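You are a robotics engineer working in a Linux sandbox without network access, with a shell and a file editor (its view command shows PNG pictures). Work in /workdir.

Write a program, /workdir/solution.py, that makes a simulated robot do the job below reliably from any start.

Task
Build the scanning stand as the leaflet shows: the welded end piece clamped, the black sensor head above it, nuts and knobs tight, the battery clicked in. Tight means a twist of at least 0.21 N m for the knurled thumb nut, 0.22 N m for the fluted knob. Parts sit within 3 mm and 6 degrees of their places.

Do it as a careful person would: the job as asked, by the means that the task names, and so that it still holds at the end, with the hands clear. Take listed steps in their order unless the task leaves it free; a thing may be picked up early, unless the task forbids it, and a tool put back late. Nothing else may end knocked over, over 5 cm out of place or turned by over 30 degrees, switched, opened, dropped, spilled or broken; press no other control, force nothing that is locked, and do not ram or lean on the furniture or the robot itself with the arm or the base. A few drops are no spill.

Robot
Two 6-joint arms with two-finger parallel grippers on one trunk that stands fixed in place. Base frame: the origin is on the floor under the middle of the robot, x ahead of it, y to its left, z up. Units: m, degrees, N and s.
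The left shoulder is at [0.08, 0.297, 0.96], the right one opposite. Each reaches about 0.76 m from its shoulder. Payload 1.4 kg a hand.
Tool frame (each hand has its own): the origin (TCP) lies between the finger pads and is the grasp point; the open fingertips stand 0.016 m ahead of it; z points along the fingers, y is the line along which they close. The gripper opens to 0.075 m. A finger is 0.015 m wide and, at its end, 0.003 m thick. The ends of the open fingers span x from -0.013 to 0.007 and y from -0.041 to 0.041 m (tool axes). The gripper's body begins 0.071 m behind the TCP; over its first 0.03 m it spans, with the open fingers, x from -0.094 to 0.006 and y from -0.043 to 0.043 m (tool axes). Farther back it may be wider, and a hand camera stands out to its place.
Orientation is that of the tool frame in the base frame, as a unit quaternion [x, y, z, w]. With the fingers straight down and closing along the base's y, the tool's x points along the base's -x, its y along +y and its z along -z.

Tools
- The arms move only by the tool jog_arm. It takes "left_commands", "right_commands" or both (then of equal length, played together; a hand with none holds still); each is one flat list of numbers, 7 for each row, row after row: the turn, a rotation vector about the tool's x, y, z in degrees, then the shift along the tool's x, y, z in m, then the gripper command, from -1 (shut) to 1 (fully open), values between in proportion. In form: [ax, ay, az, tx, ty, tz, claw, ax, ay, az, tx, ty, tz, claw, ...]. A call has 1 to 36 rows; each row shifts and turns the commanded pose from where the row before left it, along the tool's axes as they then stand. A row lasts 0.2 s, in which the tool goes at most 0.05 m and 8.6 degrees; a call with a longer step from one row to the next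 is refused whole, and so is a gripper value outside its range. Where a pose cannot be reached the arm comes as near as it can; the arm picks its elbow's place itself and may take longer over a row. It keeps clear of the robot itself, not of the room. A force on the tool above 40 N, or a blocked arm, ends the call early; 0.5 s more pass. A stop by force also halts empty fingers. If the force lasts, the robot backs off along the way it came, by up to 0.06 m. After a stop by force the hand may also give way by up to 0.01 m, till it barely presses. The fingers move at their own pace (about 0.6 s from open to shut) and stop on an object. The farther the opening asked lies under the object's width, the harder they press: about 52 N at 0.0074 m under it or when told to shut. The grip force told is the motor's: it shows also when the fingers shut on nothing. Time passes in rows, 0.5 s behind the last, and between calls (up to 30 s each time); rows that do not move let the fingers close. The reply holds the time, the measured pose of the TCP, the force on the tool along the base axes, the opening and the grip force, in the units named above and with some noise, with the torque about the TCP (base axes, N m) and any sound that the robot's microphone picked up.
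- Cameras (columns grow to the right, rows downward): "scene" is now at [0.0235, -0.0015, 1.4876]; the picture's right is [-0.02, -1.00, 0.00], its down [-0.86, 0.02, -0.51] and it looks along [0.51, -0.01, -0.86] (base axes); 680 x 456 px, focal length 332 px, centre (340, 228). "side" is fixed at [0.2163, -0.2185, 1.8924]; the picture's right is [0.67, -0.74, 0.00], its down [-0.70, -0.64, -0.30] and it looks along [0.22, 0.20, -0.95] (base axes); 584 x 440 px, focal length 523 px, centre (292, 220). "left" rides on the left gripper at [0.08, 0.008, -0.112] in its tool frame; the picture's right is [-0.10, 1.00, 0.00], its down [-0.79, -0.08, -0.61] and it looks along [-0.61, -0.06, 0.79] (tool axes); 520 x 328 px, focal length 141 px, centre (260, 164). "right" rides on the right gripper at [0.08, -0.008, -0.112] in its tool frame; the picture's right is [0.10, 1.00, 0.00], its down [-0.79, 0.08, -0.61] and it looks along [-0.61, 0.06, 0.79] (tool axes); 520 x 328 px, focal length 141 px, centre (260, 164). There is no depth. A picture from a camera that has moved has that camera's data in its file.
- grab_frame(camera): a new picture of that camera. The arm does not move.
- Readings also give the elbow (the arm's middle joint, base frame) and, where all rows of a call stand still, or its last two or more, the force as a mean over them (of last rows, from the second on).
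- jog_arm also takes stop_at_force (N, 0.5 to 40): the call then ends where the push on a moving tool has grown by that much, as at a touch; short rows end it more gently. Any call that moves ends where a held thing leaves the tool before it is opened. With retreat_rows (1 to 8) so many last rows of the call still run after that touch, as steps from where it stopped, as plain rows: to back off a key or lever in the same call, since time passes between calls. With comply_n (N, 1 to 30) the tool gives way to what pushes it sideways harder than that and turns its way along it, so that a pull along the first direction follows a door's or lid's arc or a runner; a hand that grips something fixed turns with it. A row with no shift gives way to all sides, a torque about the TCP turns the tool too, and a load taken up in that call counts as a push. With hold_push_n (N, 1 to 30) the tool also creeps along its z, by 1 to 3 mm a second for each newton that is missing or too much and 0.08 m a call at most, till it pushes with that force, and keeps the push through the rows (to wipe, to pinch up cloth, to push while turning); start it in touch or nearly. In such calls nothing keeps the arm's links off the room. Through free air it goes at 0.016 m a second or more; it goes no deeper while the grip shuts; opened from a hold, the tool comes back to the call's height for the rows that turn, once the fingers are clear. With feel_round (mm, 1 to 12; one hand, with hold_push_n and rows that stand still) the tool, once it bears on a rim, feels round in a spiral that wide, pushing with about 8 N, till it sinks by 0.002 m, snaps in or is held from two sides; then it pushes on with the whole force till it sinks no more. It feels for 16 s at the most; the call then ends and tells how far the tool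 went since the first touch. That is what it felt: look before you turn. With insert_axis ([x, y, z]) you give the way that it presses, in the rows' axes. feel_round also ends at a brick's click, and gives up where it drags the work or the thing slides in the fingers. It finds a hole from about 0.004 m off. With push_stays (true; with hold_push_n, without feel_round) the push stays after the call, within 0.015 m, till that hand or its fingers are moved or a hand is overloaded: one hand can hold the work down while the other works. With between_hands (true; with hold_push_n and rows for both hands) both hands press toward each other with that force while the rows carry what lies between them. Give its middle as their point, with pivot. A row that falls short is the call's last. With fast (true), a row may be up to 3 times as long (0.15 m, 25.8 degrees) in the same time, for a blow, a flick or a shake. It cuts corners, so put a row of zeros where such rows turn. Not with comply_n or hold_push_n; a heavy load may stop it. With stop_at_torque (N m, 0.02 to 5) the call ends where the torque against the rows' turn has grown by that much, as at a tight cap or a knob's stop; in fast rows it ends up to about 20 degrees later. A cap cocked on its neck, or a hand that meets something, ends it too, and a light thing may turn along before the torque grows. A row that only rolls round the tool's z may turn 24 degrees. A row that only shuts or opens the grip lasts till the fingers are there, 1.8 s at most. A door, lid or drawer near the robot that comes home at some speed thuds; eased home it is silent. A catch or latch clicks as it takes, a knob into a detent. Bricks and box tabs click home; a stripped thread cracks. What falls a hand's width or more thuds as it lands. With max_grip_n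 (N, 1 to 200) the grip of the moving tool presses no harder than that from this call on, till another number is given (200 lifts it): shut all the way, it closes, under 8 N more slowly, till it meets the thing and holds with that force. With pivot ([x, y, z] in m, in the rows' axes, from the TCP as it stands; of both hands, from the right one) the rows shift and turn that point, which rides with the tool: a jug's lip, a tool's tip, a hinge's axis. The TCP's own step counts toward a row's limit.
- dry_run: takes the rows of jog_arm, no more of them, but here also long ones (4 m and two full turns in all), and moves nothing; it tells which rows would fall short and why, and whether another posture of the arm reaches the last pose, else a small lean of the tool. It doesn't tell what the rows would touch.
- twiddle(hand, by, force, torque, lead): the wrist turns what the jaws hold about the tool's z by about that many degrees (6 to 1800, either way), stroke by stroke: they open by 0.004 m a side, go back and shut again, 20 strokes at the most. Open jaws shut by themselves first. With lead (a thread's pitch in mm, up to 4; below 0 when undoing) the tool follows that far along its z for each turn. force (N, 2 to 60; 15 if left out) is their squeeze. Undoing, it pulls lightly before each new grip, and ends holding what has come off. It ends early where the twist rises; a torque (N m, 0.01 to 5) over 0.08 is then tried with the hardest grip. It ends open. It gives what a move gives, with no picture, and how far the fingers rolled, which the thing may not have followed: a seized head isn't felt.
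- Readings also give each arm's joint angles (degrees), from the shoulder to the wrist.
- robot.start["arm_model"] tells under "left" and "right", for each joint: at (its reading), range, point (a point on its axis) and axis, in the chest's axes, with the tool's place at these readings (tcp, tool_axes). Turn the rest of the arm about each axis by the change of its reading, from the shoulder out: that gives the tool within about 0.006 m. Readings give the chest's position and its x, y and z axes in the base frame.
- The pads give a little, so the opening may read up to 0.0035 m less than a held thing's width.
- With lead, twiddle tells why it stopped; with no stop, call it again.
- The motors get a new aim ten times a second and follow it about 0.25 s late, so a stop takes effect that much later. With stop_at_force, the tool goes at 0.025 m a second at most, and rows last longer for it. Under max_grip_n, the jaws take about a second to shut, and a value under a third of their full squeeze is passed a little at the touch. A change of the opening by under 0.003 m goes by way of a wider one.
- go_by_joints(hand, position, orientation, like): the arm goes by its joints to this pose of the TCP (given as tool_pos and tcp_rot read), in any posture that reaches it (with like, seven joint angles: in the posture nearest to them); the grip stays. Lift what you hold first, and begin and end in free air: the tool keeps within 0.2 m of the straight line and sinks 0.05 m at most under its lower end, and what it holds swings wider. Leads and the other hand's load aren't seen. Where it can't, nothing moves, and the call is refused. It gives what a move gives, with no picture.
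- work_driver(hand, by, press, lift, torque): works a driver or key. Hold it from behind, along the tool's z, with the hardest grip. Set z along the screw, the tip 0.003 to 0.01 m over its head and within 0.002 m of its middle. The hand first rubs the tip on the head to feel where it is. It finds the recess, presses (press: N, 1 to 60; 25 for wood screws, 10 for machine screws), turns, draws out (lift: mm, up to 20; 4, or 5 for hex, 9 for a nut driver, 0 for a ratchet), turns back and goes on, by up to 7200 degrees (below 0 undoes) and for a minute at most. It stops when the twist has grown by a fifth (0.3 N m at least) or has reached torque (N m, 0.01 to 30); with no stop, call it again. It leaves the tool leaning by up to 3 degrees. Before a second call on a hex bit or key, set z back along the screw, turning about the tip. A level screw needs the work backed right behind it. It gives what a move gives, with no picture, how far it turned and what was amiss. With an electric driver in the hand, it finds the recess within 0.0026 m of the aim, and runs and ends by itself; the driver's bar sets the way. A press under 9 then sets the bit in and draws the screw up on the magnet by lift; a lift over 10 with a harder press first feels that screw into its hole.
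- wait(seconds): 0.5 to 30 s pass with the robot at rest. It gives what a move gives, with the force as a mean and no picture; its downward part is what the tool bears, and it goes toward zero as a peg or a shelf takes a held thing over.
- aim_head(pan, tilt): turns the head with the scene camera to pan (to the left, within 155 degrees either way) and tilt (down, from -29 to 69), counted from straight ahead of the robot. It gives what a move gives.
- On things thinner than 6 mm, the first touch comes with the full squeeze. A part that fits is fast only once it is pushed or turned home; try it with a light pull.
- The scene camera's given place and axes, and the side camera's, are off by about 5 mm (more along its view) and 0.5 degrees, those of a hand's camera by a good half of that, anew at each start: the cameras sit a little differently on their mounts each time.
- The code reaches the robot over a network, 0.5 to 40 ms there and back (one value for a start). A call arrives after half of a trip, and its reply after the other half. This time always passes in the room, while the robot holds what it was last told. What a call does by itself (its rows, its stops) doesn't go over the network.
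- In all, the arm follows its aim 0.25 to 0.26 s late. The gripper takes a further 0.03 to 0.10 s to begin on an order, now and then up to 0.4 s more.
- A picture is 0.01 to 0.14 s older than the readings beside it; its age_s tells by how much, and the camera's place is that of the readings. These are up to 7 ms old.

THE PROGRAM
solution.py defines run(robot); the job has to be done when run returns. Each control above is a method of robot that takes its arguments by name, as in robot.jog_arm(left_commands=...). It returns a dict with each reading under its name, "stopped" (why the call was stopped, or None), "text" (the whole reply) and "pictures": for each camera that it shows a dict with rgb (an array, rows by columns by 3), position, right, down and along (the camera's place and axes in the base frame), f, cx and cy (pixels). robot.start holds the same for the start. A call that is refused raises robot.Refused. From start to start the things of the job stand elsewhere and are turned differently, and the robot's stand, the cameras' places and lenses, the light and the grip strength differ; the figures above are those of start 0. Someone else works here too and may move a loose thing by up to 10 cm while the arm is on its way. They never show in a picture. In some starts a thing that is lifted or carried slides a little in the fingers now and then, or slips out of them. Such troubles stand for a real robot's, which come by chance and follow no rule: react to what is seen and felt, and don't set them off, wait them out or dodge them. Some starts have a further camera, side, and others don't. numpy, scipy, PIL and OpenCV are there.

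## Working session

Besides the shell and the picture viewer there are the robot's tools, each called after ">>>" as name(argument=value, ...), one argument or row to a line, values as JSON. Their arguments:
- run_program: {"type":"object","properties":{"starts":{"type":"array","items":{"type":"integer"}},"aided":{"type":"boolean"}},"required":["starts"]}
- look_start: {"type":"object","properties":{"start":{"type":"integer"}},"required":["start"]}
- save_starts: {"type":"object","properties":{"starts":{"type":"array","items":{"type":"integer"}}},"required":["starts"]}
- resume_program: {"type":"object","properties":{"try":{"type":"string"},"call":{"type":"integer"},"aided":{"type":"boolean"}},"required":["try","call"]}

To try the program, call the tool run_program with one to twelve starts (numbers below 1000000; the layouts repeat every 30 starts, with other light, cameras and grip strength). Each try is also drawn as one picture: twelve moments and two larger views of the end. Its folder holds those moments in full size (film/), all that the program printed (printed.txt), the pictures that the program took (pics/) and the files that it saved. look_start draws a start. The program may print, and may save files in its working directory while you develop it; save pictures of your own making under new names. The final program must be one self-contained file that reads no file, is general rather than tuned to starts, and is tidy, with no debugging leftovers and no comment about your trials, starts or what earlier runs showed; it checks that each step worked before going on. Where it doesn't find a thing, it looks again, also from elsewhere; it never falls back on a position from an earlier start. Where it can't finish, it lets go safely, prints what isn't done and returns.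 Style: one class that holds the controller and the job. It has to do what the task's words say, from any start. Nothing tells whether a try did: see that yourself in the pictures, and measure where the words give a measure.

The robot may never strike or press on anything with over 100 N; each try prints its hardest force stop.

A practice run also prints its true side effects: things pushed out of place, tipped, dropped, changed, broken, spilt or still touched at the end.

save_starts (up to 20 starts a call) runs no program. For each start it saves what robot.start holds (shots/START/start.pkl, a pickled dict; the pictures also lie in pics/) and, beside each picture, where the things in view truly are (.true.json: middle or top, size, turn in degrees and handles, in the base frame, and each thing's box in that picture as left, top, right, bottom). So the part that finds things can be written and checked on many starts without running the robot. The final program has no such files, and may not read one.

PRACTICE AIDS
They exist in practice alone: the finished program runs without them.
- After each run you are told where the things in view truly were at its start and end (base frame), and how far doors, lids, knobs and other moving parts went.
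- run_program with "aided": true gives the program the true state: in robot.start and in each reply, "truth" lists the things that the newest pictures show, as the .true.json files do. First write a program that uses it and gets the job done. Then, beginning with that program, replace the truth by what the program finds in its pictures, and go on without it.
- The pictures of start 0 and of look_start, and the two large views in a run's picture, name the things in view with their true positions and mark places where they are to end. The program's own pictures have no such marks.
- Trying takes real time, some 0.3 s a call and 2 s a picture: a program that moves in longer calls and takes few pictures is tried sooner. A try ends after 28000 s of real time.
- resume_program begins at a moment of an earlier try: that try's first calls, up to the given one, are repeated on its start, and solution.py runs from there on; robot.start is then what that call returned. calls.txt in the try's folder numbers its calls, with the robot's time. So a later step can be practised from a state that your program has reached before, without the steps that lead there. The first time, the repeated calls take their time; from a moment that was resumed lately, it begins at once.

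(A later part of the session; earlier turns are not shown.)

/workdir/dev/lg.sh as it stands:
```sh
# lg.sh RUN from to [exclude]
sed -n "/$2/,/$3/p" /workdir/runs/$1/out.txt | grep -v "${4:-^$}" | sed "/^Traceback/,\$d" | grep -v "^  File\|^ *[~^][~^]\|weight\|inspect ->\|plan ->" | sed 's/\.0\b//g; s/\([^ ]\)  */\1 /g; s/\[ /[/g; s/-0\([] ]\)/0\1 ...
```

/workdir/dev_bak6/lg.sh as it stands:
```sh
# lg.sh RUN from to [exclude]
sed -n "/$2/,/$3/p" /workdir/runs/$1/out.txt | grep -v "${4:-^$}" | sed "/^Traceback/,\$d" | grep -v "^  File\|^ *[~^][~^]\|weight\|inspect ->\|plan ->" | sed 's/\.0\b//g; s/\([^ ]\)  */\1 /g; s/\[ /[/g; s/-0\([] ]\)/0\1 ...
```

View /workdir/v/a.png

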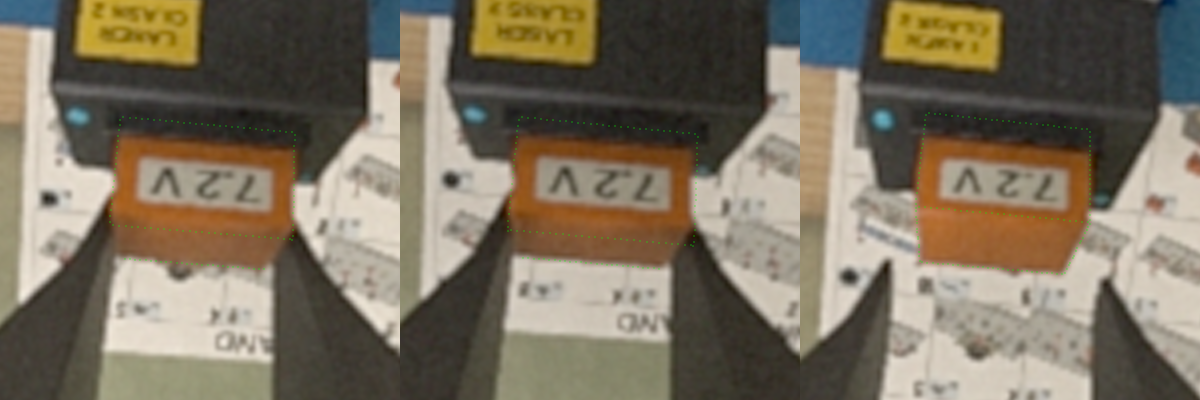

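```bash
cd /workdir/dev && W=130 sh lg.sh 030_start9 "fit_part.*knob 1" "recover" "track ->\|look#" | cut -c1-175; echo =====; W=170 sh lg.sh 030_start10 "fit_part.*button 2" "fit_part.*pin 0" "track ->\|look#\| b \[" | head -42
```

```text
fit_part n374 t608 fluted knob 1
  inspect n374 t608 fluted knob
    measured fluted knob [123.8 -481 1.6 1.4 5.4 2.2] 3 
  plan n380 t619 fluted knob target[1 148.2 189 0 0 0] seat 1
  pick n380 t619 fluted knob right grip[-6.3 0 16.3 0 126 0] -> [1 148.2 189 0 0 45] seat 1 c0 q[43.1 48.1 -30.3 -71.3 1.5 0.3]
  place n390 t630 gap 32.8 force [1.3 0.6 -2.2] hold err [-0.8 0 -0.2 0 0 0]
  hold found 0.83/89 amt [0.1 -0.2 0 0 0] > [117.6 -630 -173.1 -1.6 5.9 -57.7] -2.2
  hold found 0.89/87 amt [0 -0.1 0 0 0] > [3 0 20.8 0.5 -0.8 -0.1] -2
  insert n394 t637 right [1 148.2 189 0 0 45]
    hook n394 t637 right [1 148.2 195 0 0 45]
      hold found 0.79/87 amt [0 0.2 0 0 0] > [0.1 -1.8 12.9 7.8 2 0] 0.1
      b [0 0 -2.5] > [1.7 -4 6.2 7.9 2.2 -0.1] 2.9
      b [-0.2 0.5 -2.5] > [1.4 -3.5 6.5 8.1 2.2 -0.1] 2.4
      b [-0.3 1 -2.5] > [0.6 -2.4 6.7 8 2.1 0] 4.1
      b [-0.4 1.4 -2.5] > [0.4 -2 7.1 8.1 2.1 0.1] 2.9
      b [-0.5 1.9 -2.5] > [-0.2 -1.4 7 8.1 2.3 0.3] 1.4
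      b [-0.4 2.5 -2.5] > [-0.3 -0.3 7.1 8.3 2.1 0.3] 4.1
      b [-0.6 2.9 -2.5] > [-8 8.3 7.7 8.6 2.4 1.8] 1.2
      hook -> False
    b [0 0 -2.5] > [-10.7 4 -1.9 -0.1 1.5 0] -2.2
    hold found 0.89/85 amt [-0.1 0.1 0 0.1 0] > [-11.4 4.5 -0.7 0 1.4 0.2] -2.2
    b [0 0 -8] > [-12.9 7.1 -3.5 0.2 0.4 0.6] 6.6
  release n408 t650 right
    b [0 0 0] > [-9.2 6.1 0.7 0.7 -0.3 0.3] -0.9
    !! n410 None | heard: thud
  confirm n411 t653 right fluted knob
    sitting fluted knob False score -0.47 found 0.21/114 [0.5 -0.6 -1.9 -1.3 0.3 0] 
    sitting fluted knob False score -0.30 found 0.34/200 [-0.7 1.3 -1.5 1.5 1.9 0] 
    RAISED confirm RuntimeError('the fluted knob does not sit in its place') 
recover n420 t670 
fit_part n424 t675 fluted knob 1
  inspect n424 t675 fluted knob
    RAISED inspect LookupError('the fluted knob is not where it was') 
recover n430 t684 
fit_part n434 t690 fluted knob 1
  survey n434 t690 fluted knob
    scene#88
    inspect n437 t698 fluted knob
      measured fluted knob [18 270 3.6 14.5 -7.5 -5.5] 2.5 
  inspect n443 t708 fluted knob
    measured fluted knob [18.6 270.7 4.4 17.1 -10.8 -5.9] 2.7 
  plan n449 t720 fluted knob target[1 148.2 189 0 0 0] seat 1
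  pick n449 t720 fluted knob left grip[2.3 0 19.7 0 -153 0] -> [1 148.2 189 0 0 -135] seat 1 c0 q[-31 44.7 -30.1 -21.3 25.6 -106]
  place n459 t736 gap 32.4 force [0.8 0 -2.9] hold err [0.2 0 -1.2 0 -0.1 0]
  hold found 1.00/46 amt [-0.3 0.3 0.1 -0.4 0] > [16.7 122.8 -170.2 20.5 20 -153.9] -2.9
  hold found 0.91/46 amt [-0.3 -0.4 0 -0.2 0] > [0.8 -1.2 21.4 -0.4 0.2 -0.2] 1.7
  insert n464 t750 left [1 148.2 189 0 0 -135]
    hook n464 t750 left [1 148.2 195 0 0 -135]
      hold found 0.98/46 amt [0.2 0.4 0 0 0] > [-3 0.3 11.5 -2.1 -7.7 -0.2] -0.2
      b [0 0 -2.5] > [-3.1 0.7 6.5 -2 -8.1 0.1] 0.8
      b [0.5 -0.1 -2.5] > [-2.9 0.7 6.7 -2 -8.2 0.1] 2.2
      b [1 -0.2 -2.5] > [-2.9 -0.7 6.7 -2 -8.2 0] 2.4
      b [1.5 -0.1 -2.5] > [-1.9 -0.5 6.5 -2.1 -8.3 0.1] 1.6
      b [2 -0.2 -2.5] > [-0.6 -2.5 3.9 -2.3 -8.4 0] 2.2
      b [2.4 0.5 -2.5] > [0.1 -1.8 3.3 -2.1 -8.4 0] 1.6
      b [3 0.2 -2.5] > [1.7 -2.8 3.4 -2.2 -8.5 0] 3.5
      b [3.5 0.6 -2.5] > [2.5 -2 2.7 -2.2 -8.3 0] 0.5
      b [4 -0.1 -2.5] > [3.3 -2.5 3.4 -2 -8.5 0] 4.3
      b [4.5 0.2 -2.5] > [3.6 -2.3 3.1 -1.9 -8.5 -0.1] 3
      hook -> True
    sink n478 t763 left [1 148.2 189 0 0 -135]
      b [0 0 -3.5] > [-0.1 -2.6 1.5 0.2 0.1 -0.1] 1
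      b [0 0 -3.5] > [-0.5 -3.2 1.9 0.3 0.1 -0.2] 4.4
      b [0.2 0.7 -3.5] > [0.3 -1.9 2 0.3 -0.2 -0.1] 5.6
      b [-0.2 1.4 -3.5] > [-0.4 -0.7 1.9 0.4 -0.3 0.1] 3.1
      b [0.1 2.1 -3.5] > [-0.9 0.2 2.3 0.3 -0.2 0.9] 3.7
      b [2.7 0.6 -3.5] > [3.5 -1.2 2.6 0.2 -1.4 -1.2] 5.9
      b [-2.9 0.6 -3.5] > [-5.2 -0.8 1.2 0.5 1.2 -1.3] 1.6
      b [3 0.1 -3.5] > [-0.7 -0.9 1.5 -0.1 -1 -2] 6.3
      b [2.3 1.9 -3.5] > [0.1 0.1 1.6 0.2 -0.8 -2.6] 3.5
      b [1.6 2.5 -3.5] > [0.4 1 1.2 0 -0.6 -0.1] 0.9
      b [-1.1 -2.8 -3.5] > [0.2 -1.9 0.6 -0.4 -0.3 -0.6] 4.6
      b [-0.5 3 -3.5] > [-0.4 1.6 1.2 0.3 -0.2 0.9] -0.3
    b [0 0 -2.5] > [0 0.3 1.3 0 -0.7 0.1] 3.6
    hold found 0.93/46 amt [0.5 0 0 -0.1 0] > [0.5 0.2 1.9 -0.1 -0.7 0.1] 3.6
    b [0 0 -8] > [-0.4 -0.9 0.7 -0.4 -0.2 0] 9.1
  release n493 t779 left
    b [0 0 0] > [0.3 -1.5 2.8 -0.3 -0.9 0] 5.2
  confirm n496 t783 left fluted knob
    sitting fluted knob True score 1.19 found 0.97/65 [0.4 -0.2 2.2 0.2 -0.2 0] 
  screw n497 t783 fluted knob [1 148.2 182 0 0 0]
    height 9 t795 []
    height 8.4 t808 []
    height 8.1 t820 []
    height 7.8 t833 []
    height 7.3 t846 []
    height 7 t858 []
    height 6.4 t871 []
    height 6.1 t884 []
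    height 5.8 t896 []
    height 5.2 t909 []
    height 4.7 t922 []
    height 4.3 t934 []
    height 3.7 t947 []
    height 3.2 t960 []
    height 2.5 t973 []
    height 2.1 t986 []
    height 1.9 t998 []
    height 1.5 t1011 []
    !! n589 stopped in row 21 (left hand): the held thing left the tool; the commanded pose is now the measured one | stopped in r
    !! n590 stopped (left hand): the held thing left the tool; the commanded pose is now the measured one | stopped (left hand): t
    height 1.6 t1025 []
    !! n595 stopped in row 21 (left hand): the held thing left the tool; the commanded pose is now the measured one | stopped in r
    height 1.6 t1038 []
    twist 0.14
    twist 0.50
    twist 0.58
CHECKPOINT 607 real 960 cpu 68
fit_part n607 t1048 black sensor head 0
  inspect n607 t1048 black sensor head
    measured black sensor head [-41 -213.3 -0.3 0.2 -1.1 60] 2.2 true-mine [-2.5 -3.2 0] yaw 60
  plan n615 t1061 black sensor head target[0.9 0.2 160 0 0 90] seat 0
  pick n615 t1061 black sensor head right grip[-6.3 0 68.3 0 126 0] -> [0.9 0.2 160 0 0 90] seat 0 c0 q[20.9 46.8 -38.2 -35.2 48.9
  place n625 t1076 gap 49.9 force [0.4 0 -7.9] hold err [-0.2 0 -0.1 0 -0.1 0]
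  hold found 0.64/207 amt [0.3 0.1 -0.3 0.8 -0.1] > [-51.3 -218 -136.3 -1.7 1.7 -30.1] -7.9
  hold found 0.73/186 amt [-0.7 0.3 -0.4 -0.2 0] > [-3.5 -0.9 22.1 -0.3 1 -0.2] -8.3
  insert n629 t1082 right [0.9 0.2 160 0 0 90]
    hold found 0.70/185 amt [0 0 -0.1 -0.1 0] > [-2 -0.6 22.7 -0.2 0.7 0.1] -5.9
    sink n632 t1085 right [0.9 0.2 160 0 0 90]
      b [0 0 -3.5] > [-0.4 0.8 14.2 0 0.2 0.1] -4
      b [0 0 -3.5] > [-0.8 1.1 7.8 -0.2 0.4 0.1] -1.2
      b [0 0 -3.5] > [-0.1 0.5 -3.8 -0.6 0.3 0] -1.1
    b [0 0 -2.5] > [0.5 0.7 -4 -0.1 0 0] 3.4
    hold found 0.84/106 amt [-0.6 0.2 -0.1 -0.8 0.3] > [0 -4.2 -3.2 -5.2 0.1 -0.1] 3.4
    b [0 0 -8] > [-0.4 -0.4 -2.5 -0.4 -0.4 0.2] 3.4
  release n638 t1092 right
    b [0 0 0] > [-1.5 1.1 -1.7 -0.1 -0.4 0.3] -0.2
  confirm n641 t1095 right black sensor head
    sitting black sensor head True score 1.15 found 0.71/379 [-0.6 -0.3 0.9 -0.4 0.3 -0.2] true-mine [-0.9 -0.2 -0.3] yaw 90
OVER 1105.9
=====
fit_part n143 t248 rest button 2
  inspect n143 t248 rest button
    measured rest button [-195.7 291.3 0.4 4.7 -2.7 -24] 2.7 true-mine [-0.4 -1.3 -0.3] yaw -23
  plan n149 t258 rest button target[-27 0 8 0 0 0] seat 2
  pick n149 t258 rest button left grip[-3.9 0 33.7 0 162 0] -> [-27 0 8 0 0 -45] seat 2 c0 q[-40.8 64.4 -37.2 -44.5 -2.3 -3.8]
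  place n158 t273 gap 18.6 force [0 -1.3 -2] hold err [-0.6 0 -0.1 0 -0.1 0]
  hold found 0.96/47 amt [-0.8 -0.3 0 -0.8 0] > [-168 285 17.1 -2.2 -3 -69.3] -2
  RAISED fit_part RuntimeError('the left arm does not reach so far') 
recover n160 t274 
  put_down n161 t276 left
    place n161 t276 gap 18.6 force [-0.8 -0.9 -2.6] hold err [0.2 -0.2 2 0 -7.8 0]
    hold found 0.89/47 amt [0 -0.2 0.1 -0.2 0] > [-131.9 285.7 48.6 -3.4 -2.2 -24.2] -2.6
    hold found 1.00/49 amt [-0.6 -0.1 0.1 1.4 0] > [-1.9 -2.2 29.8 2.6 -0.4 0.2] 0
    insert n165 t281 left [-62 0 8 0 0 -90]
      hook n165 t281 left [-62 0 22 0 0 -90]
        hold found 0.98/47 amt [0 0.3 -0.1 0.9 0] > [0 -0.2 17.9 -3.3 -7.9 -0.2] -1.9
        hook -> True
      sink n179 t295 left [-62 0 8 0 0 -90]
      hold found 1.00/31 amt [0.1 0 0 0.4 0] > [7.8 -6.5 10.8 0.2 -0.5 -0.4] 3.5
      hook n195 t313 left [-61.6 0.5 22 0 0 -90]
        hold found 0.73/48 amt [-0.2 -0.5 0.3 -0.2 0] > [5.3 0.4 21.8 -0.3 -9.3 -0.1] 0.7
        hook -> True
      sink n209 t327 left [-62 0 8 0 0 -90]
      hold found 0.95/19 amt [0.8 -0.1 0 0.5 0] > [-0.4 -1 -1.6 0.7 -0.9 -0.1] 4
    release n213 t330 left
CHECKPOINT 220 real 281 cpu 46
fit_part n220 t339 rest button 2
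  inspect n220 t339 rest button
    RAISED inspect LookupError('the rest button is not where it was') 
recover n228 t355 
CHECKPOINT 232 real 301 cpu 49
fit_part n232 t363 rest button 2
  survey n232 t363 rest button
    scene#51
    inspect n235 t368 rest button
      measured rest button [-42.8 -0.5 23 -103.3 0.4 147] 1.6 true-mine [-6.2 0.4 -5.7] yaw 2
  inspect n241 t381 rest button
    measured rest button [-43.4 8.7 29.2 114 24.8 -113.4] 1.7 true-mine [-6 -2.9 -7.1] yaw 2
  plan n247 t391 rest button target[-27 0 8 0 0 0] seat 2
  pick n247 t391 rest button left grip[-11.9 0 30.4 0 126 0] -> [-27 0 8 0 0 -45] seat 2 c0 q[-39.8 44.3 21.9 -119.5 -4.8 -2.4]
  place n259 t417 gap 18.6 force [0.9 -1.4 -2.3] hold err [-1.5 0 -0.4 0 -0.1 0]
  hold found 0.38/48 amt [-0.9 0.1 0 -0.3 0] > [-14.9 7 43.6 93.5 -17.2 -86.2] -2.3
```

```bash
cd /workdir/dev; wc -l p[0-9]*.py; cat build.sh; cat p10_geom.py p20_shapes.py
```

```text
    93 p10_geom.py
    93 p20_shapes.py
   209 p30_vision.py
   205 p40_arm.py
   186 p50_parts.py
   201 p60_spot.py
   255 p70_motion.py
   119 p80_calib.py
   166 p81_find.py
   101 p82_plan.py
   130 p83_handle.py
    85 p84_insert.py
    71 p85_screw.py
   150 p86_fetch.py
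    90 p87_job.py
  2154 total
cd /workdir/dev; if [ -z "$1" ]; then cat p[0-9]*.py > ../solution.py; else cat p[0-9]*.py dbg.py "$@" > ../solution.py; fi; python3 -m py_compile ../solution.py
"""Builds the scanning stand with two arms, guided by the head and hand cameras.

Poses are 4 x 4 matrices in metres, shapes are written in millimetres, angles in degrees.
"""
from contextlib import suppress
from functools import cache
from types import SimpleNamespace as Record

import cv2
import numpy as np
from scipy.sparse.csgraph import dijkstra
from scipy.spatial import ConvexHull
from scipy.spatial.transform import Rotation

MM = 0.001
X, Y, Z = np.eye(3)
ORIGIN = np.eye(4)
SIDES = (1, -1)


# ------------------------------------------------------------------ poses

def unit(v):
    return v / np.maximum(np.linalg.norm(v, axis=-1, keepdims=True), 1e-12)


def pose(shift=(0, 0, 0), turn=(0, 0, 0)):
    """The pose, or stack of poses, with this shift and this rotation vector."""
    shift, turn = np.broadcast_arrays(np.asarray(shift, float), np.asarray(turn, float))
    out = np.zeros(shift.shape[:-1] + (4, 4))
    turned = Rotation.from_rotvec(np.radians(turn.reshape(-1, 3)))
    out[..., :3, :3] = turned.as_matrix().reshape(shift.shape + (3,))
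    out[..., :3, 3] = shift
    out[..., 3, 3] = 1
    return out


def spin(axis, degrees):
    """The turn, or stack of turns, about this unit axis."""
    cross, turn = np.zeros((4, 4)), np.radians(degrees)[..., None, None]
    cross[:3, :3] = (0, -axis[2], axis[1]), (axis[2], 0, -axis[0]), (-axis[1], axis[0], 0)
    return ORIGIN + np.sin(turn) * cross + (1 - np.cos(turn)) * (cross @ cross)


def small_motion(six):
    return pose(six[..., :3], six[..., 3:])


def inverse(frame):
    out = np.zeros_like(frame)
    out[..., :3, :3] = np.swapaxes(frame[..., :3, :3], -1, -2)
    out[..., :3, 3] = -np.einsum('...ij,...j->...i', out[..., :3, :3], frame[..., :3, 3])
    out[..., 3, 3] = 1
    return out


def apply(frame, points):
    """Points of a frame in its parent's axes; a stack of frames gives a stack of point sets."""
    turned = points @ np.swapaxes(frame[..., :3, :3], -1, -2)
    return turned + (frame[..., None, :3, 3] if np.ndim(points) > 1 else frame[..., :3, 3])


def shifted(frame, shift):
    out = frame.copy()
    out[..., :3, 3] += shift
    return out


def about(point, motion):
    """The motion, taken about this point."""
    return pose(point) @ motion @ pose(-np.asarray(point))


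def turn_between(start, end):
    """The rotation vector, in the parent's axes, that turns start into end."""
    return Rotation.from_matrix(end[:3, :3] @ start[:3, :3].T).as_rotvec(degrees=True)


def between(start, end, shares):
    """Poses on the straight way from start to end."""
    out = pose(turn=np.outer(shares, turn_between(start, end))) @ start
    out[:, :3, 3] = start[:3, 3] + np.outer(shares, end[:3, 3] - start[:3, 3])
    return out


def angle(a, b):
    return np.degrees(np.arccos(np.clip(np.sum(unit(a) * unit(b), -1), -1, 1)))


def heading(v):
    return np.degrees(np.arctan2(v[..., 1], v[..., 0]))


# ----------------------------------------------------------------- shapes
# A shape is a set of convex solids and a table of edge samples. Each sample holds its place,
# its tangent, the normals of the two faces that meet there, and the length that it stands for.

def edge_samples(start, end, normal_a, normal_b, step=1.5):
    length = np.linalg.norm(end - start)
    count = max(1, round(length / step))
    places = start + np.outer((np.arange(count) + 0.5) / count, end - start)
    rest = np.r_[(end - start) / length, normal_a, normal_b, length / count * MM]
    return np.c_[places * MM, np.tile(rest, (count, 1))]


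def solid(points, step=1.5):
    """The convex solid round these points."""
    points = np.asarray(points, float)
    hull = ConvexHull(points)
    normals, edges = hull.equations[:, :3], []
    for face, (corners, neighbours) in enumerate(zip(hull.simplices, hull.neighbors)):
        for k, other in enumerate(neighbours):
            if other > face and normals[face] @ normals[other] < 0.9999:
                ends = points[np.delete(corners, k)]
                edges.append(edge_samples(*ends, normals[face], normals[other], step))
    planes = np.unique(hull.equations.round(5), axis=0) * [1, 1, 1, MM]
    corners = points[hull.vertices] * MM
    one = Record(corners=corners, planes=planes, colour=None, half=np.ptp(corners, axis=0) / 2,
                 middle=(corners.min(0) + corners.max(0)) / 2, round=len(corners) > 30)
    return Record(edges=np.vstack(edges), solids=[one])


def corners_of(xs, ys, zs):
    return np.stack(np.meshgrid(xs, ys, zs, indexing='ij'), -1).reshape(-1, 3).astype(float)


def box(length, width, low, high, x=0, y=0, step=1.5):
    xs, ys = (x - length / 2, x + length / 2), (y - width / 2, y + width / 2)
    return solid(corners_of(xs, ys, (low, high)), step)


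def rim(radius, z, x=0, y=0, count=24):
    turns = np.arange(count) * 2 * np.pi / count
    radius = radius * 2 / (1 + np.cos(np.pi / count))
    return np.c_[x + radius * np.cos(turns), y + radius * np.sin(turns), np.full(count, z)]


def lathed(*profile, x=0, y=0):
    """The round solid through these (radius, height) pairs."""
    return solid(np.vstack([rim(radius, z, x, y, 32) for radius, z in profile]))


def ball(radius, z):
    slopes = np.radians(np.linspace(-82, 82, 12))
    return lathed(*zip(radius * np.cos(slopes), z + radius * np.sin(slopes)))


def drawn(points, normal=Z, closed=True):
    """A line on a face: the rim of a hole or the border of a marking."""
    points = np.asarray(points, float)
    ends = np.roll(points, -1, 0) if closed else points[1:]
    edges = [edge_samples(a, b, normal, normal) for a, b in zip(points, ends)]
    return Record(edges=np.vstack(edges), solids=[])


def circle(radius, z, x=0, y=0, normal=Z):
    return drawn(rim(radius, z, x, y), normal)


def window(length, width, z, x=0, y=0):
    signs = np.array([(1, 1), (1, -1), (-1, -1), (-1, 1)])
    return drawn(np.c_[signs * (length / 2, width / 2) + (x, y), np.full(4, z)])


def painted(colour, *pieces):
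    shape = joined(*pieces)
    shape.solids = [Record(**{**vars(one), 'colour': colour}) for one in shape.solids]
    return shape


def joined(*pieces):
    shape = Record(edges=np.vstack([piece.edges for piece in pieces]),
                   solids=[one for piece in pieces for one in piece.solids])
    shape.points = np.vstack([one.corners for one in shape.solids] or [shape.edges[:, :3]])
    shape.middle = (shape.points.min(0) + shape.points.max(0)) / 2
    shape.radius = np.linalg.norm(shape.points - shape.middle, axis=1).max()
    shape.marks = shape.edges[::len(shape.edges) // 100 + 1, :3]
    return shape


def moved(shape, frame):
    directions = (shape.edges[:, 3:12].reshape(-1, 3) @ frame[:3, :3].T).reshape(-1, 9)
    return Record(edges=np.c_[apply(frame, shape.edges[:, :3]), directions, shape.edges[:, 12]],
                  solids=[solid(apply(frame, one.corners) / MM).solids[0] for one in shape.solids])
```

```bash
cd /workdir/dev; cat p30_vision.py p40_arm.py
```

```text
# ----------------------------------------------------------------- seeing
# A view is a picture with its camera's pose, focal length and centre.

def view_of(picture):
    axes = np.stack([picture['right'], picture['down'], picture['along']], 1)
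    rgb = np.asarray(picture['rgb'], np.float32)
    return Record(pose=pose(picture['position'], turn_between(np.eye(3), axes)), rgb=rgb,
                  focal=picture['f'], centre=np.array([picture['cx'], picture['cy']]) - 0.5,
                  floor=np.float32(0.15 * rgb.mean() + 1), fields={}, colours=None)


def project(view, points):
    """Pixel places and depths of points."""
    local = apply(inverse(view.pose), points)
    depth = np.maximum(local[..., 2], 1e-3)
    return local[..., :2] / depth[..., None] * view.focal + view.centre, depth


def in_picture(view, pixels, border=3):
    size = np.array(view.rgb.shape[1::-1])
    return ((pixels > border) & (pixels < size - 1 - border)).all(-1)


def ray_to_height(view, pixels, height):
    """Where the rays through these pixels meet a level plane."""
    flat = (np.asarray(pixels, float) - view.centre) / view.focal
    rays = np.concatenate([flat, np.ones_like(flat[..., :1])], -1) @ view.pose[:3, :3].T
    eye = view.pose[:3, 3]
    return eye + rays * (height - eye[2]) / np.minimum(rays[..., 2:], -1e-3)


def sample(image, pixels, smooth=cv2.INTER_LINEAR):
    grid = pixels.reshape(-1, pixels.shape[-2], 2).astype(np.float32)
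    values = cv2.remap(image, grid, None, smooth, borderMode=cv2.BORDER_REPLICATE)
    return values.reshape(pixels.shape[:-1] + image.shape[2:])


def hidden(eye, points, bodies, margin):
    """Which points lie behind one of these (shape, pose) bodies, grown by the margin."""
    out = np.zeros(len(points), bool)
    for shape, frame in bodies:
        back = inverse(frame)
        starts, end = apply(back, points), apply(back, eye)
        rays = unit(end - starts)
        for one in shape.solids:
            middle, planes, reach = one.middle, one.planes, np.linalg.norm(one.half) + abs(margin)
            along = np.maximum(np.sum((middle - starts) * rays, 1), 0)
            miss = np.linalg.norm(starts + rays * along[:, None] - middle, axis=1)
            near = np.flatnonzero((miss < reach) & ~out)
            if len(near):
                first = starts[near] @ planes[:, :3].T + planes[:, 3] - margin
                fall = first - (planes[:, :3] @ end + planes[:, 3] - margin)
                cut = first / np.where(fall == 0, 1e-12, fall)
                enter = np.where(fall >= 0, cut, 0).max(1).clip(0, None)
                leave = np.where(fall < 0, cut, 1).min(1).clip(None, 1)
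                out[near] = enter < leave
    return out


def outline(view, shape, frame, screens=(), most=300):
    """The places and tangents, in the shape's axes, of its edges that show in the view."""
    edges, eye = shape.edges, view.pose[:3, 3]
    to_eye = unit(apply(inverse(frame), eye) - edges[:, :3])
    face_a, face_b = np.sum(to_eye * edges[:, 6:9], 1), np.sum(to_eye * edges[:, 9:12], 1)
    bend = np.sum(edges[:, 6:9] * edges[:, 9:12], 1)
    sharp = (bend < 0.75) | (bend > 0.99995)
    edges = edges[(face_a * face_b < 0) | sharp & (np.minimum(face_a, face_b) > 0.15)]
    points = apply(frame, edges[:, :3])
    pixels, depth = project(view, points)
    ahead = project(view, apply(frame, edges[:, :3] + edges[:, 3:6] * edges[:, 12:]))[0]
    length = np.linalg.norm(ahead - pixels, axis=1) * (in_picture(view, pixels) & (depth > 0.02))
    marks = np.floor(np.cumsum(length) / max(1.0, length.sum() / most))
    picked = np.flatnonzero(np.diff(marks, prepend=0))
    picked = picked[~hidden(eye, points[picked], [(shape, frame)], -0.1 * MM)]
    picked = picked[~hidden(eye, points[picked], screens, 1.5 * MM)]
    return edges[picked, :3], edges[picked, 3:6]


def pixels_and_normals(view, frame, places, tangents):
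    pixels = project(view, apply(frame, places))[0]
    along = unit(project(view, apply(frame, places + tangents * 0.1 * MM))[0] - pixels)
    return pixels, np.stack([-along[..., 1], along[..., 0]], -1)


def edge_field(view, blur):
    """Edge strength from 0 to 1, as a vector at twice the edge's angle, blurred."""
    if blur not in view.fields:
        smooth = np.log(cv2.GaussianBlur(view.rgb, (0, 0), 0.7) + view.floor)
        dx, dy = (cv2.Sobel(smooth, -1, *order, scale=1 / 8) for order in ((1, 0), (0, 1)))
        field = np.dstack([(dx * dx - dy * dy).sum(2), (2 * dx * dy).sum(2)])
        field /= np.linalg.norm(field, axis=2, keepdims=True) + 0.006
        view.fields[blur] = cv2.GaussianBlur(field, (0, 0), blur) if blur else field
    return view.fields[blur]


def edge_support(view, frames, places, tangents, blur=0):
    """How well the outline lies on the picture's edges at each of these poses, up to 1."""
    pixels, normals = pixels_and_normals(view, frames, places, tangents)
    doubled = np.stack([normals[..., 0] ** 2 - normals[..., 1] ** 2,
                        2 * normals[..., 0] * normals[..., 1]], -1)
    agreement = np.sum(sample(edge_field(view, blur), pixels) * doubled, -1)
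    return (agreement * in_picture(view, pixels)).mean(-1)


def nearest_edges(view, pixels, normals, reach):
    """For each pixel, the step along its normal to the likeliest edge and that edge's weight."""
    steps = np.arange(-reach - 1, reach + 1.01, 0.5)
    line = pixels[:, None] + steps[:, None] * normals[:, None]
    aside = normals[:, None, ::-1] * (0.6, -0.6)
    profile = sum(sample(view.rgb, line + k * aside, cv2.INTER_CUBIC) for k in (-1, 1)) / 2
    level = profile.mean(1, keepdims=True) + view.floor
    slope = np.linalg.norm((profile[:, 2:] - profile[:, :-2]) / level, axis=2)
    before, here, after = slope[:, :-2], slope[:, 1:-1], slope[:, 2:]
    steps = steps[2:-2]
    strength = np.where((here >= before) & (here > after), here ** 2 / (here ** 2 + 0.015), 0)
    best = np.argmax(strength * np.exp(-(steps / reach) ** 2), 1)
    at = np.arange(len(best)), best
    curve = np.maximum(2 * here[at] - before[at] - after[at], 1e-6)
    return steps[best] + np.clip(0.25 * (after[at] - before[at]) / curve, -0.5, 0.5), strength[at]


def fit(views, shape, frame, freedom, reaches=(4, 3, 2, 2), start=None, most=300):
    """Moves a shape onto the edges in these (view, screens) pairs.

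    The columns of freedom are the motions about the shape's middle, each a shift and a rotation
    vector, by which it may be off frame at one sigma. Returns the pose, the amounts of these
    motions, what the pictures tell about the amounts, and the share of edges that were found.
    """
    middle = apply(frame, shape.middle)
    amounts = np.zeros(freedom.shape[1]) if start is None else start.copy()
    identity = np.eye(len(amounts))
    told, found, count = 0 * identity, 0.0, 0

    def current():
        return about(middle, pose(*np.split(freedom @ amounts, 2))) @ frame

    for turn, reach in enumerate(reaches):
        now, rows = current(), []
        if turn % 2 == 0:
            outlines = [outline(view, shape, now, screens, most) for view, screens in views]
        for (view, _), (places, tangents) in zip(views, outlines):
            if len(places) < 4:
                continue
            pixels, normals = pixels_and_normals(view, now, places, tangents)
            points = apply(now, places)
            pull = np.stack([np.sum((project(view, points + 1e-5 * axis)[0] - pixels) * normals, 1)
                             for axis in (X, Y, Z)], 1) / 1e-5
            lever = np.cross(points - apply(now, shape.middle), pull)
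            rows.append(np.column_stack([*nearest_edges(view, pixels, normals, reach),
                                         np.c_[pull, np.radians(lever)] @ freedom]))
        if not rows:
            break
        rows = np.vstack(rows)
        gaps, strength, effect = rows[:, 0], rows[:, 1], rows[:, 2:]
        step = 0 * amounts
        for width in reach * np.array([0.6, 0.4, 0.25, 0.2]):
            left = gaps - effect @ step
            weight = strength / (1 + (left / width) ** 2) ** 2 / (0.3 * reach) ** 2
            told = effect.T @ (effect * weight[:, None])
            step = np.linalg.solve(told + identity, effect.T @ (weight * gaps) - amounts)
        amounts += step
        count = len(gaps)
        found = np.mean((np.abs(gaps - effect @ step) < 0.8) & (strength > 0.2))
    return Record(pose=current(), amounts=amounts, told=told, found=found, count=count)


def search(view, screens, shape, frame, freedom, tries=3000):
    """Like fit in one view, for a shape that may be many pixels off."""
    places, tangents = outline(view, shape, frame, screens, 200)
    if len(places) < 20:
        return fit([(view, screens)], shape, frame, freedom)
    chance, middle = np.random.default_rng(0), apply(frame, shape.middle)
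    basis = np.linalg.svd(freedom, full_matrices=False)[2]
    amounts = chance.normal(size=(tries, len(basis))) @ basis
    for blur, spread in ((5, 0.3), (3, 0.1), (2, 0.04), (1, 0)):
        frames = about(middle, small_motion(amounts @ freedom.T)) @ frame
        best = amounts[np.argsort(-edge_support(view, frames, places, tangents, blur))[:20]]
        nudges = chance.normal(0, spread, (1000, len(basis))) @ basis
        amounts = np.r_[best, np.repeat(best, 50, 0) + nudges]
    fits = [fit([(view, screens)], shape, frame, freedom, (6, 4, 3, 2, 2, 2), start, 500)
            for start in best[:3]]
    return max(fits, key=lambda one: one.found)


def sweep(view, shape, frame, spans):
    """The pose, within these spans in x, y and yaw of frame, at which a shape shows best."""
    spans = np.array(spans, float)
    for blur, steps in ((3, (0.01, 0.01, 3)), (1, (0.002, 0.002, 1))):
        places, tangents = outline(view, shape, frame, most=160)
        xs, ys, yaws = (np.arange(-span, span + 1e-6, step) for span, step in zip(spans, steps))
        shifts, found = pose(corners_of(xs, ys, (0,))), []
        for yaw in yaws:
            frames = shifts @ about(frame[:3, 3], spin(Z, yaw)) @ frame
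            support = edge_support(view, frames, places, tangents, blur)
            found.append((support.max(), frames[np.argmax(support)]))
        frame, spans = max(found, key=lambda one: one[0])[1], np.array(steps)
    return frame


def camera_freedom(view, point, shift=6 * MM, turn=0.5):
    """How a thing at this point seems to move when the camera is off its given pose."""
    freedom = np.diag([shift] * 3 + [turn] * 3)
    freedom[:3, 3:] = np.cross(np.radians(freedom[3:, 3:]), point - view.pose[:3, 3]).T
    return freedom


LEVEL, LEVEL_TURN = np.eye(6)[:, :2], np.eye(6)[:, 5:]


# ------------------------------------------------------------------- arms

AXES = (Z, Y, Y, Y, X, Z)
LINKS = pose([(0.02, 0, 0), (0, 0, 0.264), (0.245, 0, 0.06), (0, 0, -0.074), (0, 0, 0),
              (-0.044, 0, -0.1663)])
MASSES = [(1, 1.47, (0, 0, 0.13)), (2, 0.98, (0.12, 0, 0.055)), (3, 0.47, (0.055, 0, -0.055)),
          (4, 0.4, (0, 0, 0)), (5, 0.6, (0, 0, -0.055))]
STRAIGHT = -76.24
LOWEST = np.array([-140, -80, STRAIGHT + 8, -174, -84, -117])
HIGHEST = np.array([140, 115, 80, -4, 84, 117])
RESERVE = np.array([2, 2, 6, 1.8, 3, 0.8])
FINGERS_DOWN = spin(Y, 180)
EYE = np.array([0.08, 0, -0.112])

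# About how far each joint trails its command through friction, and its N m for each degree.
DRAG = np.array([0.27, 0.8, 0.6, 0.65, 0.35, 0.4])
STIFFNESS = np.radians([80, 80, 80, 10, 10, 10])

# What the readings may be off by: small motions of the camera on the hand, of the arm's foot and
# of the hand; the joints' offsets, their give for each N m and their play; and the loss of reach
# with the elbow nearly straight. USUAL holds the likeliest values and DOUBT their sigmas.
MOUNT, FOOT, WANDER, OFFSET, GIVE, PLAY = (slice(first, first + 6) for first in range(0, 36, 6))
SHORT = 36
USUAL = np.r_[np.zeros(24), (0, 0.05, 0.035, 0.5, 0.9, 0), (0.16, 0.05, 0, 0, 0.05, 0.05), 3 * MM]
DOUBT = np.r_[[3 * MM] * 3, [0.25] * 3, [10 * MM] * 3, [1.0] * 3, [0.8 * MM] * 3, [0.25] * 3,
              (1, 1, 1, 3, 2, 4), (0.01, 0.03, 0.03, 0.25, 0.4, 0.01), [0.06] * 6, 3 * MM]

UPPER_ARM, FOREARM = 0.264, np.hypot(0.245, 0.06)
BENDS = np.linspace(0, 175, 701)
SPANS = np.abs(UPPER_ARM + FOREARM * np.exp(1j * np.radians(BENDS)))


def straightness(bend):
    """How strongly an error of reach tells on the elbow; 1 at a bend of 20 degrees."""
    lever = np.sin(np.radians(np.maximum(bend, 6) / 2))
    return 0.188 * lever / (lever ** 2 + 0.0025)


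def chain(joints, short=0.0):
    """The poses of the six links and of the tool, in the axes of the arm's foot."""
    frames, frame = [], np.eye(4)
    for k in range(6):
        frames.append(frame @ spin(AXES[k], joints[..., k]))
        frame = frames[-1] @ LINKS[k]
        if k == 2:
            loss = np.asarray(short * straightness(joints[..., 2] - STRAIGHT) ** 2)[..., None]
            frame = shifted(frame, -loss * unit((frame - frames[1])[..., :3, 3]))
    return frames + [frame @ FINGERS_DOWN]


def joints_for(tool, short=0.0):
    """The joint angles for a tool pose in the foot's axes; out of reach the arm is straight."""
    wrist = apply(tool, np.array([-0.044, 0, -0.1663]))
    swing = heading(wrist)
    hand = (spin(Z, -swing) @ tool @ FINGERS_DOWN)[..., :3, :3]
    pitch = np.arctan2(hand[..., 0, 2], hand[..., 2, 2])
    out = np.hypot(wrist[..., 0], wrist[..., 1]) - 0.02 + 0.074 * np.sin(pitch)
    up = wrist[..., 2] + 0.074 * np.cos(pitch)
    spans = SPANS - short * straightness(BENDS) ** 2
    widest = np.argmax(spans)
    bend = np.radians(np.interp(-np.hypot(out, up), -spans[widest:], BENDS[widest:], left=0))
    shoulder = np.arctan2(out, up) - np.angle(UPPER_ARM + FOREARM * np.exp(1j * bend))
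    elbow = bend + np.radians(STRAIGHT)
    rest = [shoulder, elbow, pitch - shoulder - elbow, -np.arcsin(hand[..., 1, 2].clip(-1, 1)),
            np.arctan2(hand[..., 1, 0], hand[..., 1, 1])]
    return np.stack([swing, *np.degrees(rest)], -1)


def weight_torques(joints):
    frames, torques = chain(joints), np.zeros_like(joints)
    for link, mass, centre in MASSES:
        at = apply(frames[link], np.array(centre, float))
        for k in range(link + 1):
            moment = np.cross(at - frames[k][..., :3, 3], -9.81 * mass * Z)
            torques[..., k] += np.sum(moment * (frames[k][..., :3, :3] @ AXES[k]), -1)
    return torques


def strain(joints, point, force):
    """How far the command must lead the joints to exert a force at this point of the tool."""
    *frames, tool = chain(joints)
    torques = [np.sum(np.cross(apply(tool, point) - frame[..., :3, 3], force)
                      * (frame[..., :3, :3] @ axis), -1) for frame, axis in zip(frames, AXES)]
    return np.stack(torques, -1) / STIFFNESS


def joint_errors(errors, joints, sides):
    """By how much the joints truly stand off their readings, on these sides of their play."""
    return (errors[..., OFFSET] + errors[..., GIVE] * weight_torques(joints)
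            - errors[..., PLAY] * sides)


def true_tool(arm, errors):
    """Where the tool truly is on the bench, given these errors of the readings."""
    joints = arm.joints + joint_errors(errors, arm.joints, arm.sides)
    return (small_motion(errors[..., FOOT]) @ arm.foot @ chain(joints, errors[..., SHORT])[-1]
            @ small_motion(errors[..., WANDER]))


def true_chain(arm, joints):
    """The links and the tool on the bench, at these true joint angles."""
    foot = small_motion(arm.errors[FOOT]) @ arm.foot
    return foot @ np.array(chain(joints, arm.errors[SHORT]))


def posture(arm, tools):
    """The true joint angles that put the tool at these poses on the bench."""
    foot, wander = small_motion(arm.errors[FOOT]) @ arm.foot, small_motion(arm.errors[WANDER])
    return joints_for(inverse(foot) @ tools @ inverse(wander), arm.errors[SHORT])


def leeway(arm, joints):
    """How far the joint nearest to its limit is from it, be it truly or as it reads."""
    both = np.array([joints, joints - arm.errors[OFFSET]])
    return np.minimum(both - LOWEST, HIGHEST - both).min((0, -1))


# A finger from its tip to its root: z, the least x and the thickness.
FINGER = np.array([(16, -5, 2.5), (10, -10, 3.2), (-8, -23, 6), (-34, -54, 16), (-52, -94, 23),
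                   (-71, -94, 23)])


def finger_outline(gap):
    half = gap / 2 / MM
    line = [(6.5, half + 22.95, -50), (6.5, half + 16, -34), (6.5, half + 5.9, -8),
            (6.5, half + 2.57, 14.2), (6.5, half, 14.2), (-10.1, half, 10), (-24, half, -10),
            (-35.2, half, -28)]
    facing = np.array([0.6, 0, -0.8])
    return joined(*[drawn(np.array(line) * (1, s, 1), facing, closed=False) for s in SIDES])


@cache
def hand_shape(gap_mm):
    pieces = [solid(corners_of((-94, 8), (-50, 50), (-105, -68)), 50),
              lathed((34, -105), (34, -200), x=-44)]
    for s in SIDES:
        for section in (FINGER[:3], FINGER[2:]):
            pieces.append(solid(np.vstack([
                corners_of((x, 6.5), (s * gap_mm / 2, s * (gap_mm / 2 + thick)), (z,))
                for z, x, thick in section]), 50))
    return joined(*pieces)


@cache
def hand_balls(side, gap_mm):
    """Balls, as rows of place and radius in the tool's axes, that cover the hand and camera."""
    balls = [(x, y, -88, 23) for x in (-77, -44, -11) for y in (-33, 0, 33)]
    balls += [(-44, 0, z, 40) for z in (-125, -155, -185)] + [(84, 8 * side, -117, 21)]
    balls += [(x, 4 * side, -120, 11) for x in (5, 22, 39, 56)]
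    balls += [(-91, s * (gap_mm / 2 + y), -55.5, 5) for s in SIDES for y in (3, 20)]
    for z in (14, 9, 3, -4, -12, -22, -33, -45, -58):
        least, thick = (np.interp(-z, -FINGER[:, 0], FINGER[:, k]) for k in (1, 2))
        radius = thick / 2 + np.interp(-z, (-14, 20), (0.6, 3))
        count = int((6.5 - least - thick) / (1.6 * radius + 1)) + 2
        balls += [(x, s * (gap_mm + thick) / 2, z, radius) for s in SIDES
                  for x in np.linspace(least + thick / 2, 6.5 - thick / 2, count)]
    return np.array(balls) * MM


TRUNK = joined(box(480, 960, 0, 905, x=-65), lathed((70, 900), (70, 1550)),
               *[lathed((80, 900), (80, 1000), x=60, y=300 * s) for s in SIDES])
LINK_BALLS = {2: np.array([(x, 0, 60, 42) for x in (50, 100, 150, 200, 245)]) * MM,
              3: np.array([(45, 0, -25, 42), (45, 0, -74, 45), (0, 0, -74, 42)]) * MM}
LINK_SHAPES = {1: joined(box(90, 100, -50, 310)), 2: joined(box(330, 90, -45, 100, x=120)),
               3: joined(box(130, 90, -115, 40, x=25)), 6: joined(box(100, 46, -134, -98, x=52))}


def arm_bodies(arm):
    """The arm's links and its hand as (shape, pose) bodies."""
    frames = true_chain(arm, arm.posture)
    return ([(shape, frames[link]) for link, shape in LINK_SHAPES.items()]
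            + [(hand_shape(round(arm.gap / MM)), arm.tool)])


def arm_room(arm, joints, gap, bodies, load=np.zeros((0, 4)), enough=0.03):
    """The arm's distance from the bodies in these postures; load holds more balls on the hand."""
    frames = true_chain(arm, joints)
    balls = {**LINK_BALLS, 6: np.r_[hand_balls(arm.side, round(gap / MM)), load]}
    centres = [apply(frames[link], rows[:, :3]) for link, rows in balls.items()]
    radii = np.vstack(list(balls.values()))[:, 3]
    return room(np.concatenate(centres, -2), radii, bodies, enough)


def room(centres, radii, bodies, enough=0.03):
    """For each set of balls, the least distance to these bodies, capped at enough."""
    points = centres.reshape(-1, 3)
    radii = np.broadcast_to(radii, centres.shape[:-1]).ravel()
    free = np.full(len(points), enough)
    for shape, frame in bodies:
        corners = apply(frame, shape.points)
        near = np.arange(len(points))
        for k in (2, 1, 0):
            at, margin = points[near, k], radii[near] + enough
            near = near[(at > corners[:, k].min() - margin) & (at < corners[:, k].max() + margin)]
        local = apply(inverse(frame), points[near])
        for one in shape.solids if len(near) else ():
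            off = local - one.middle
            over = np.abs(off) - one.half
            if one.round:
                over = np.c_[np.hypot(off[:, 0], off[:, 1]) - one.half[0], over[:, 2]]
            distance = np.linalg.norm(over.clip(0, None), axis=1) + over.max(1).clip(None, 0)
            free[near] = np.minimum(free[near], distance - radii[near])
    return free.reshape(centres.shape[:-1]).min(-1)
```

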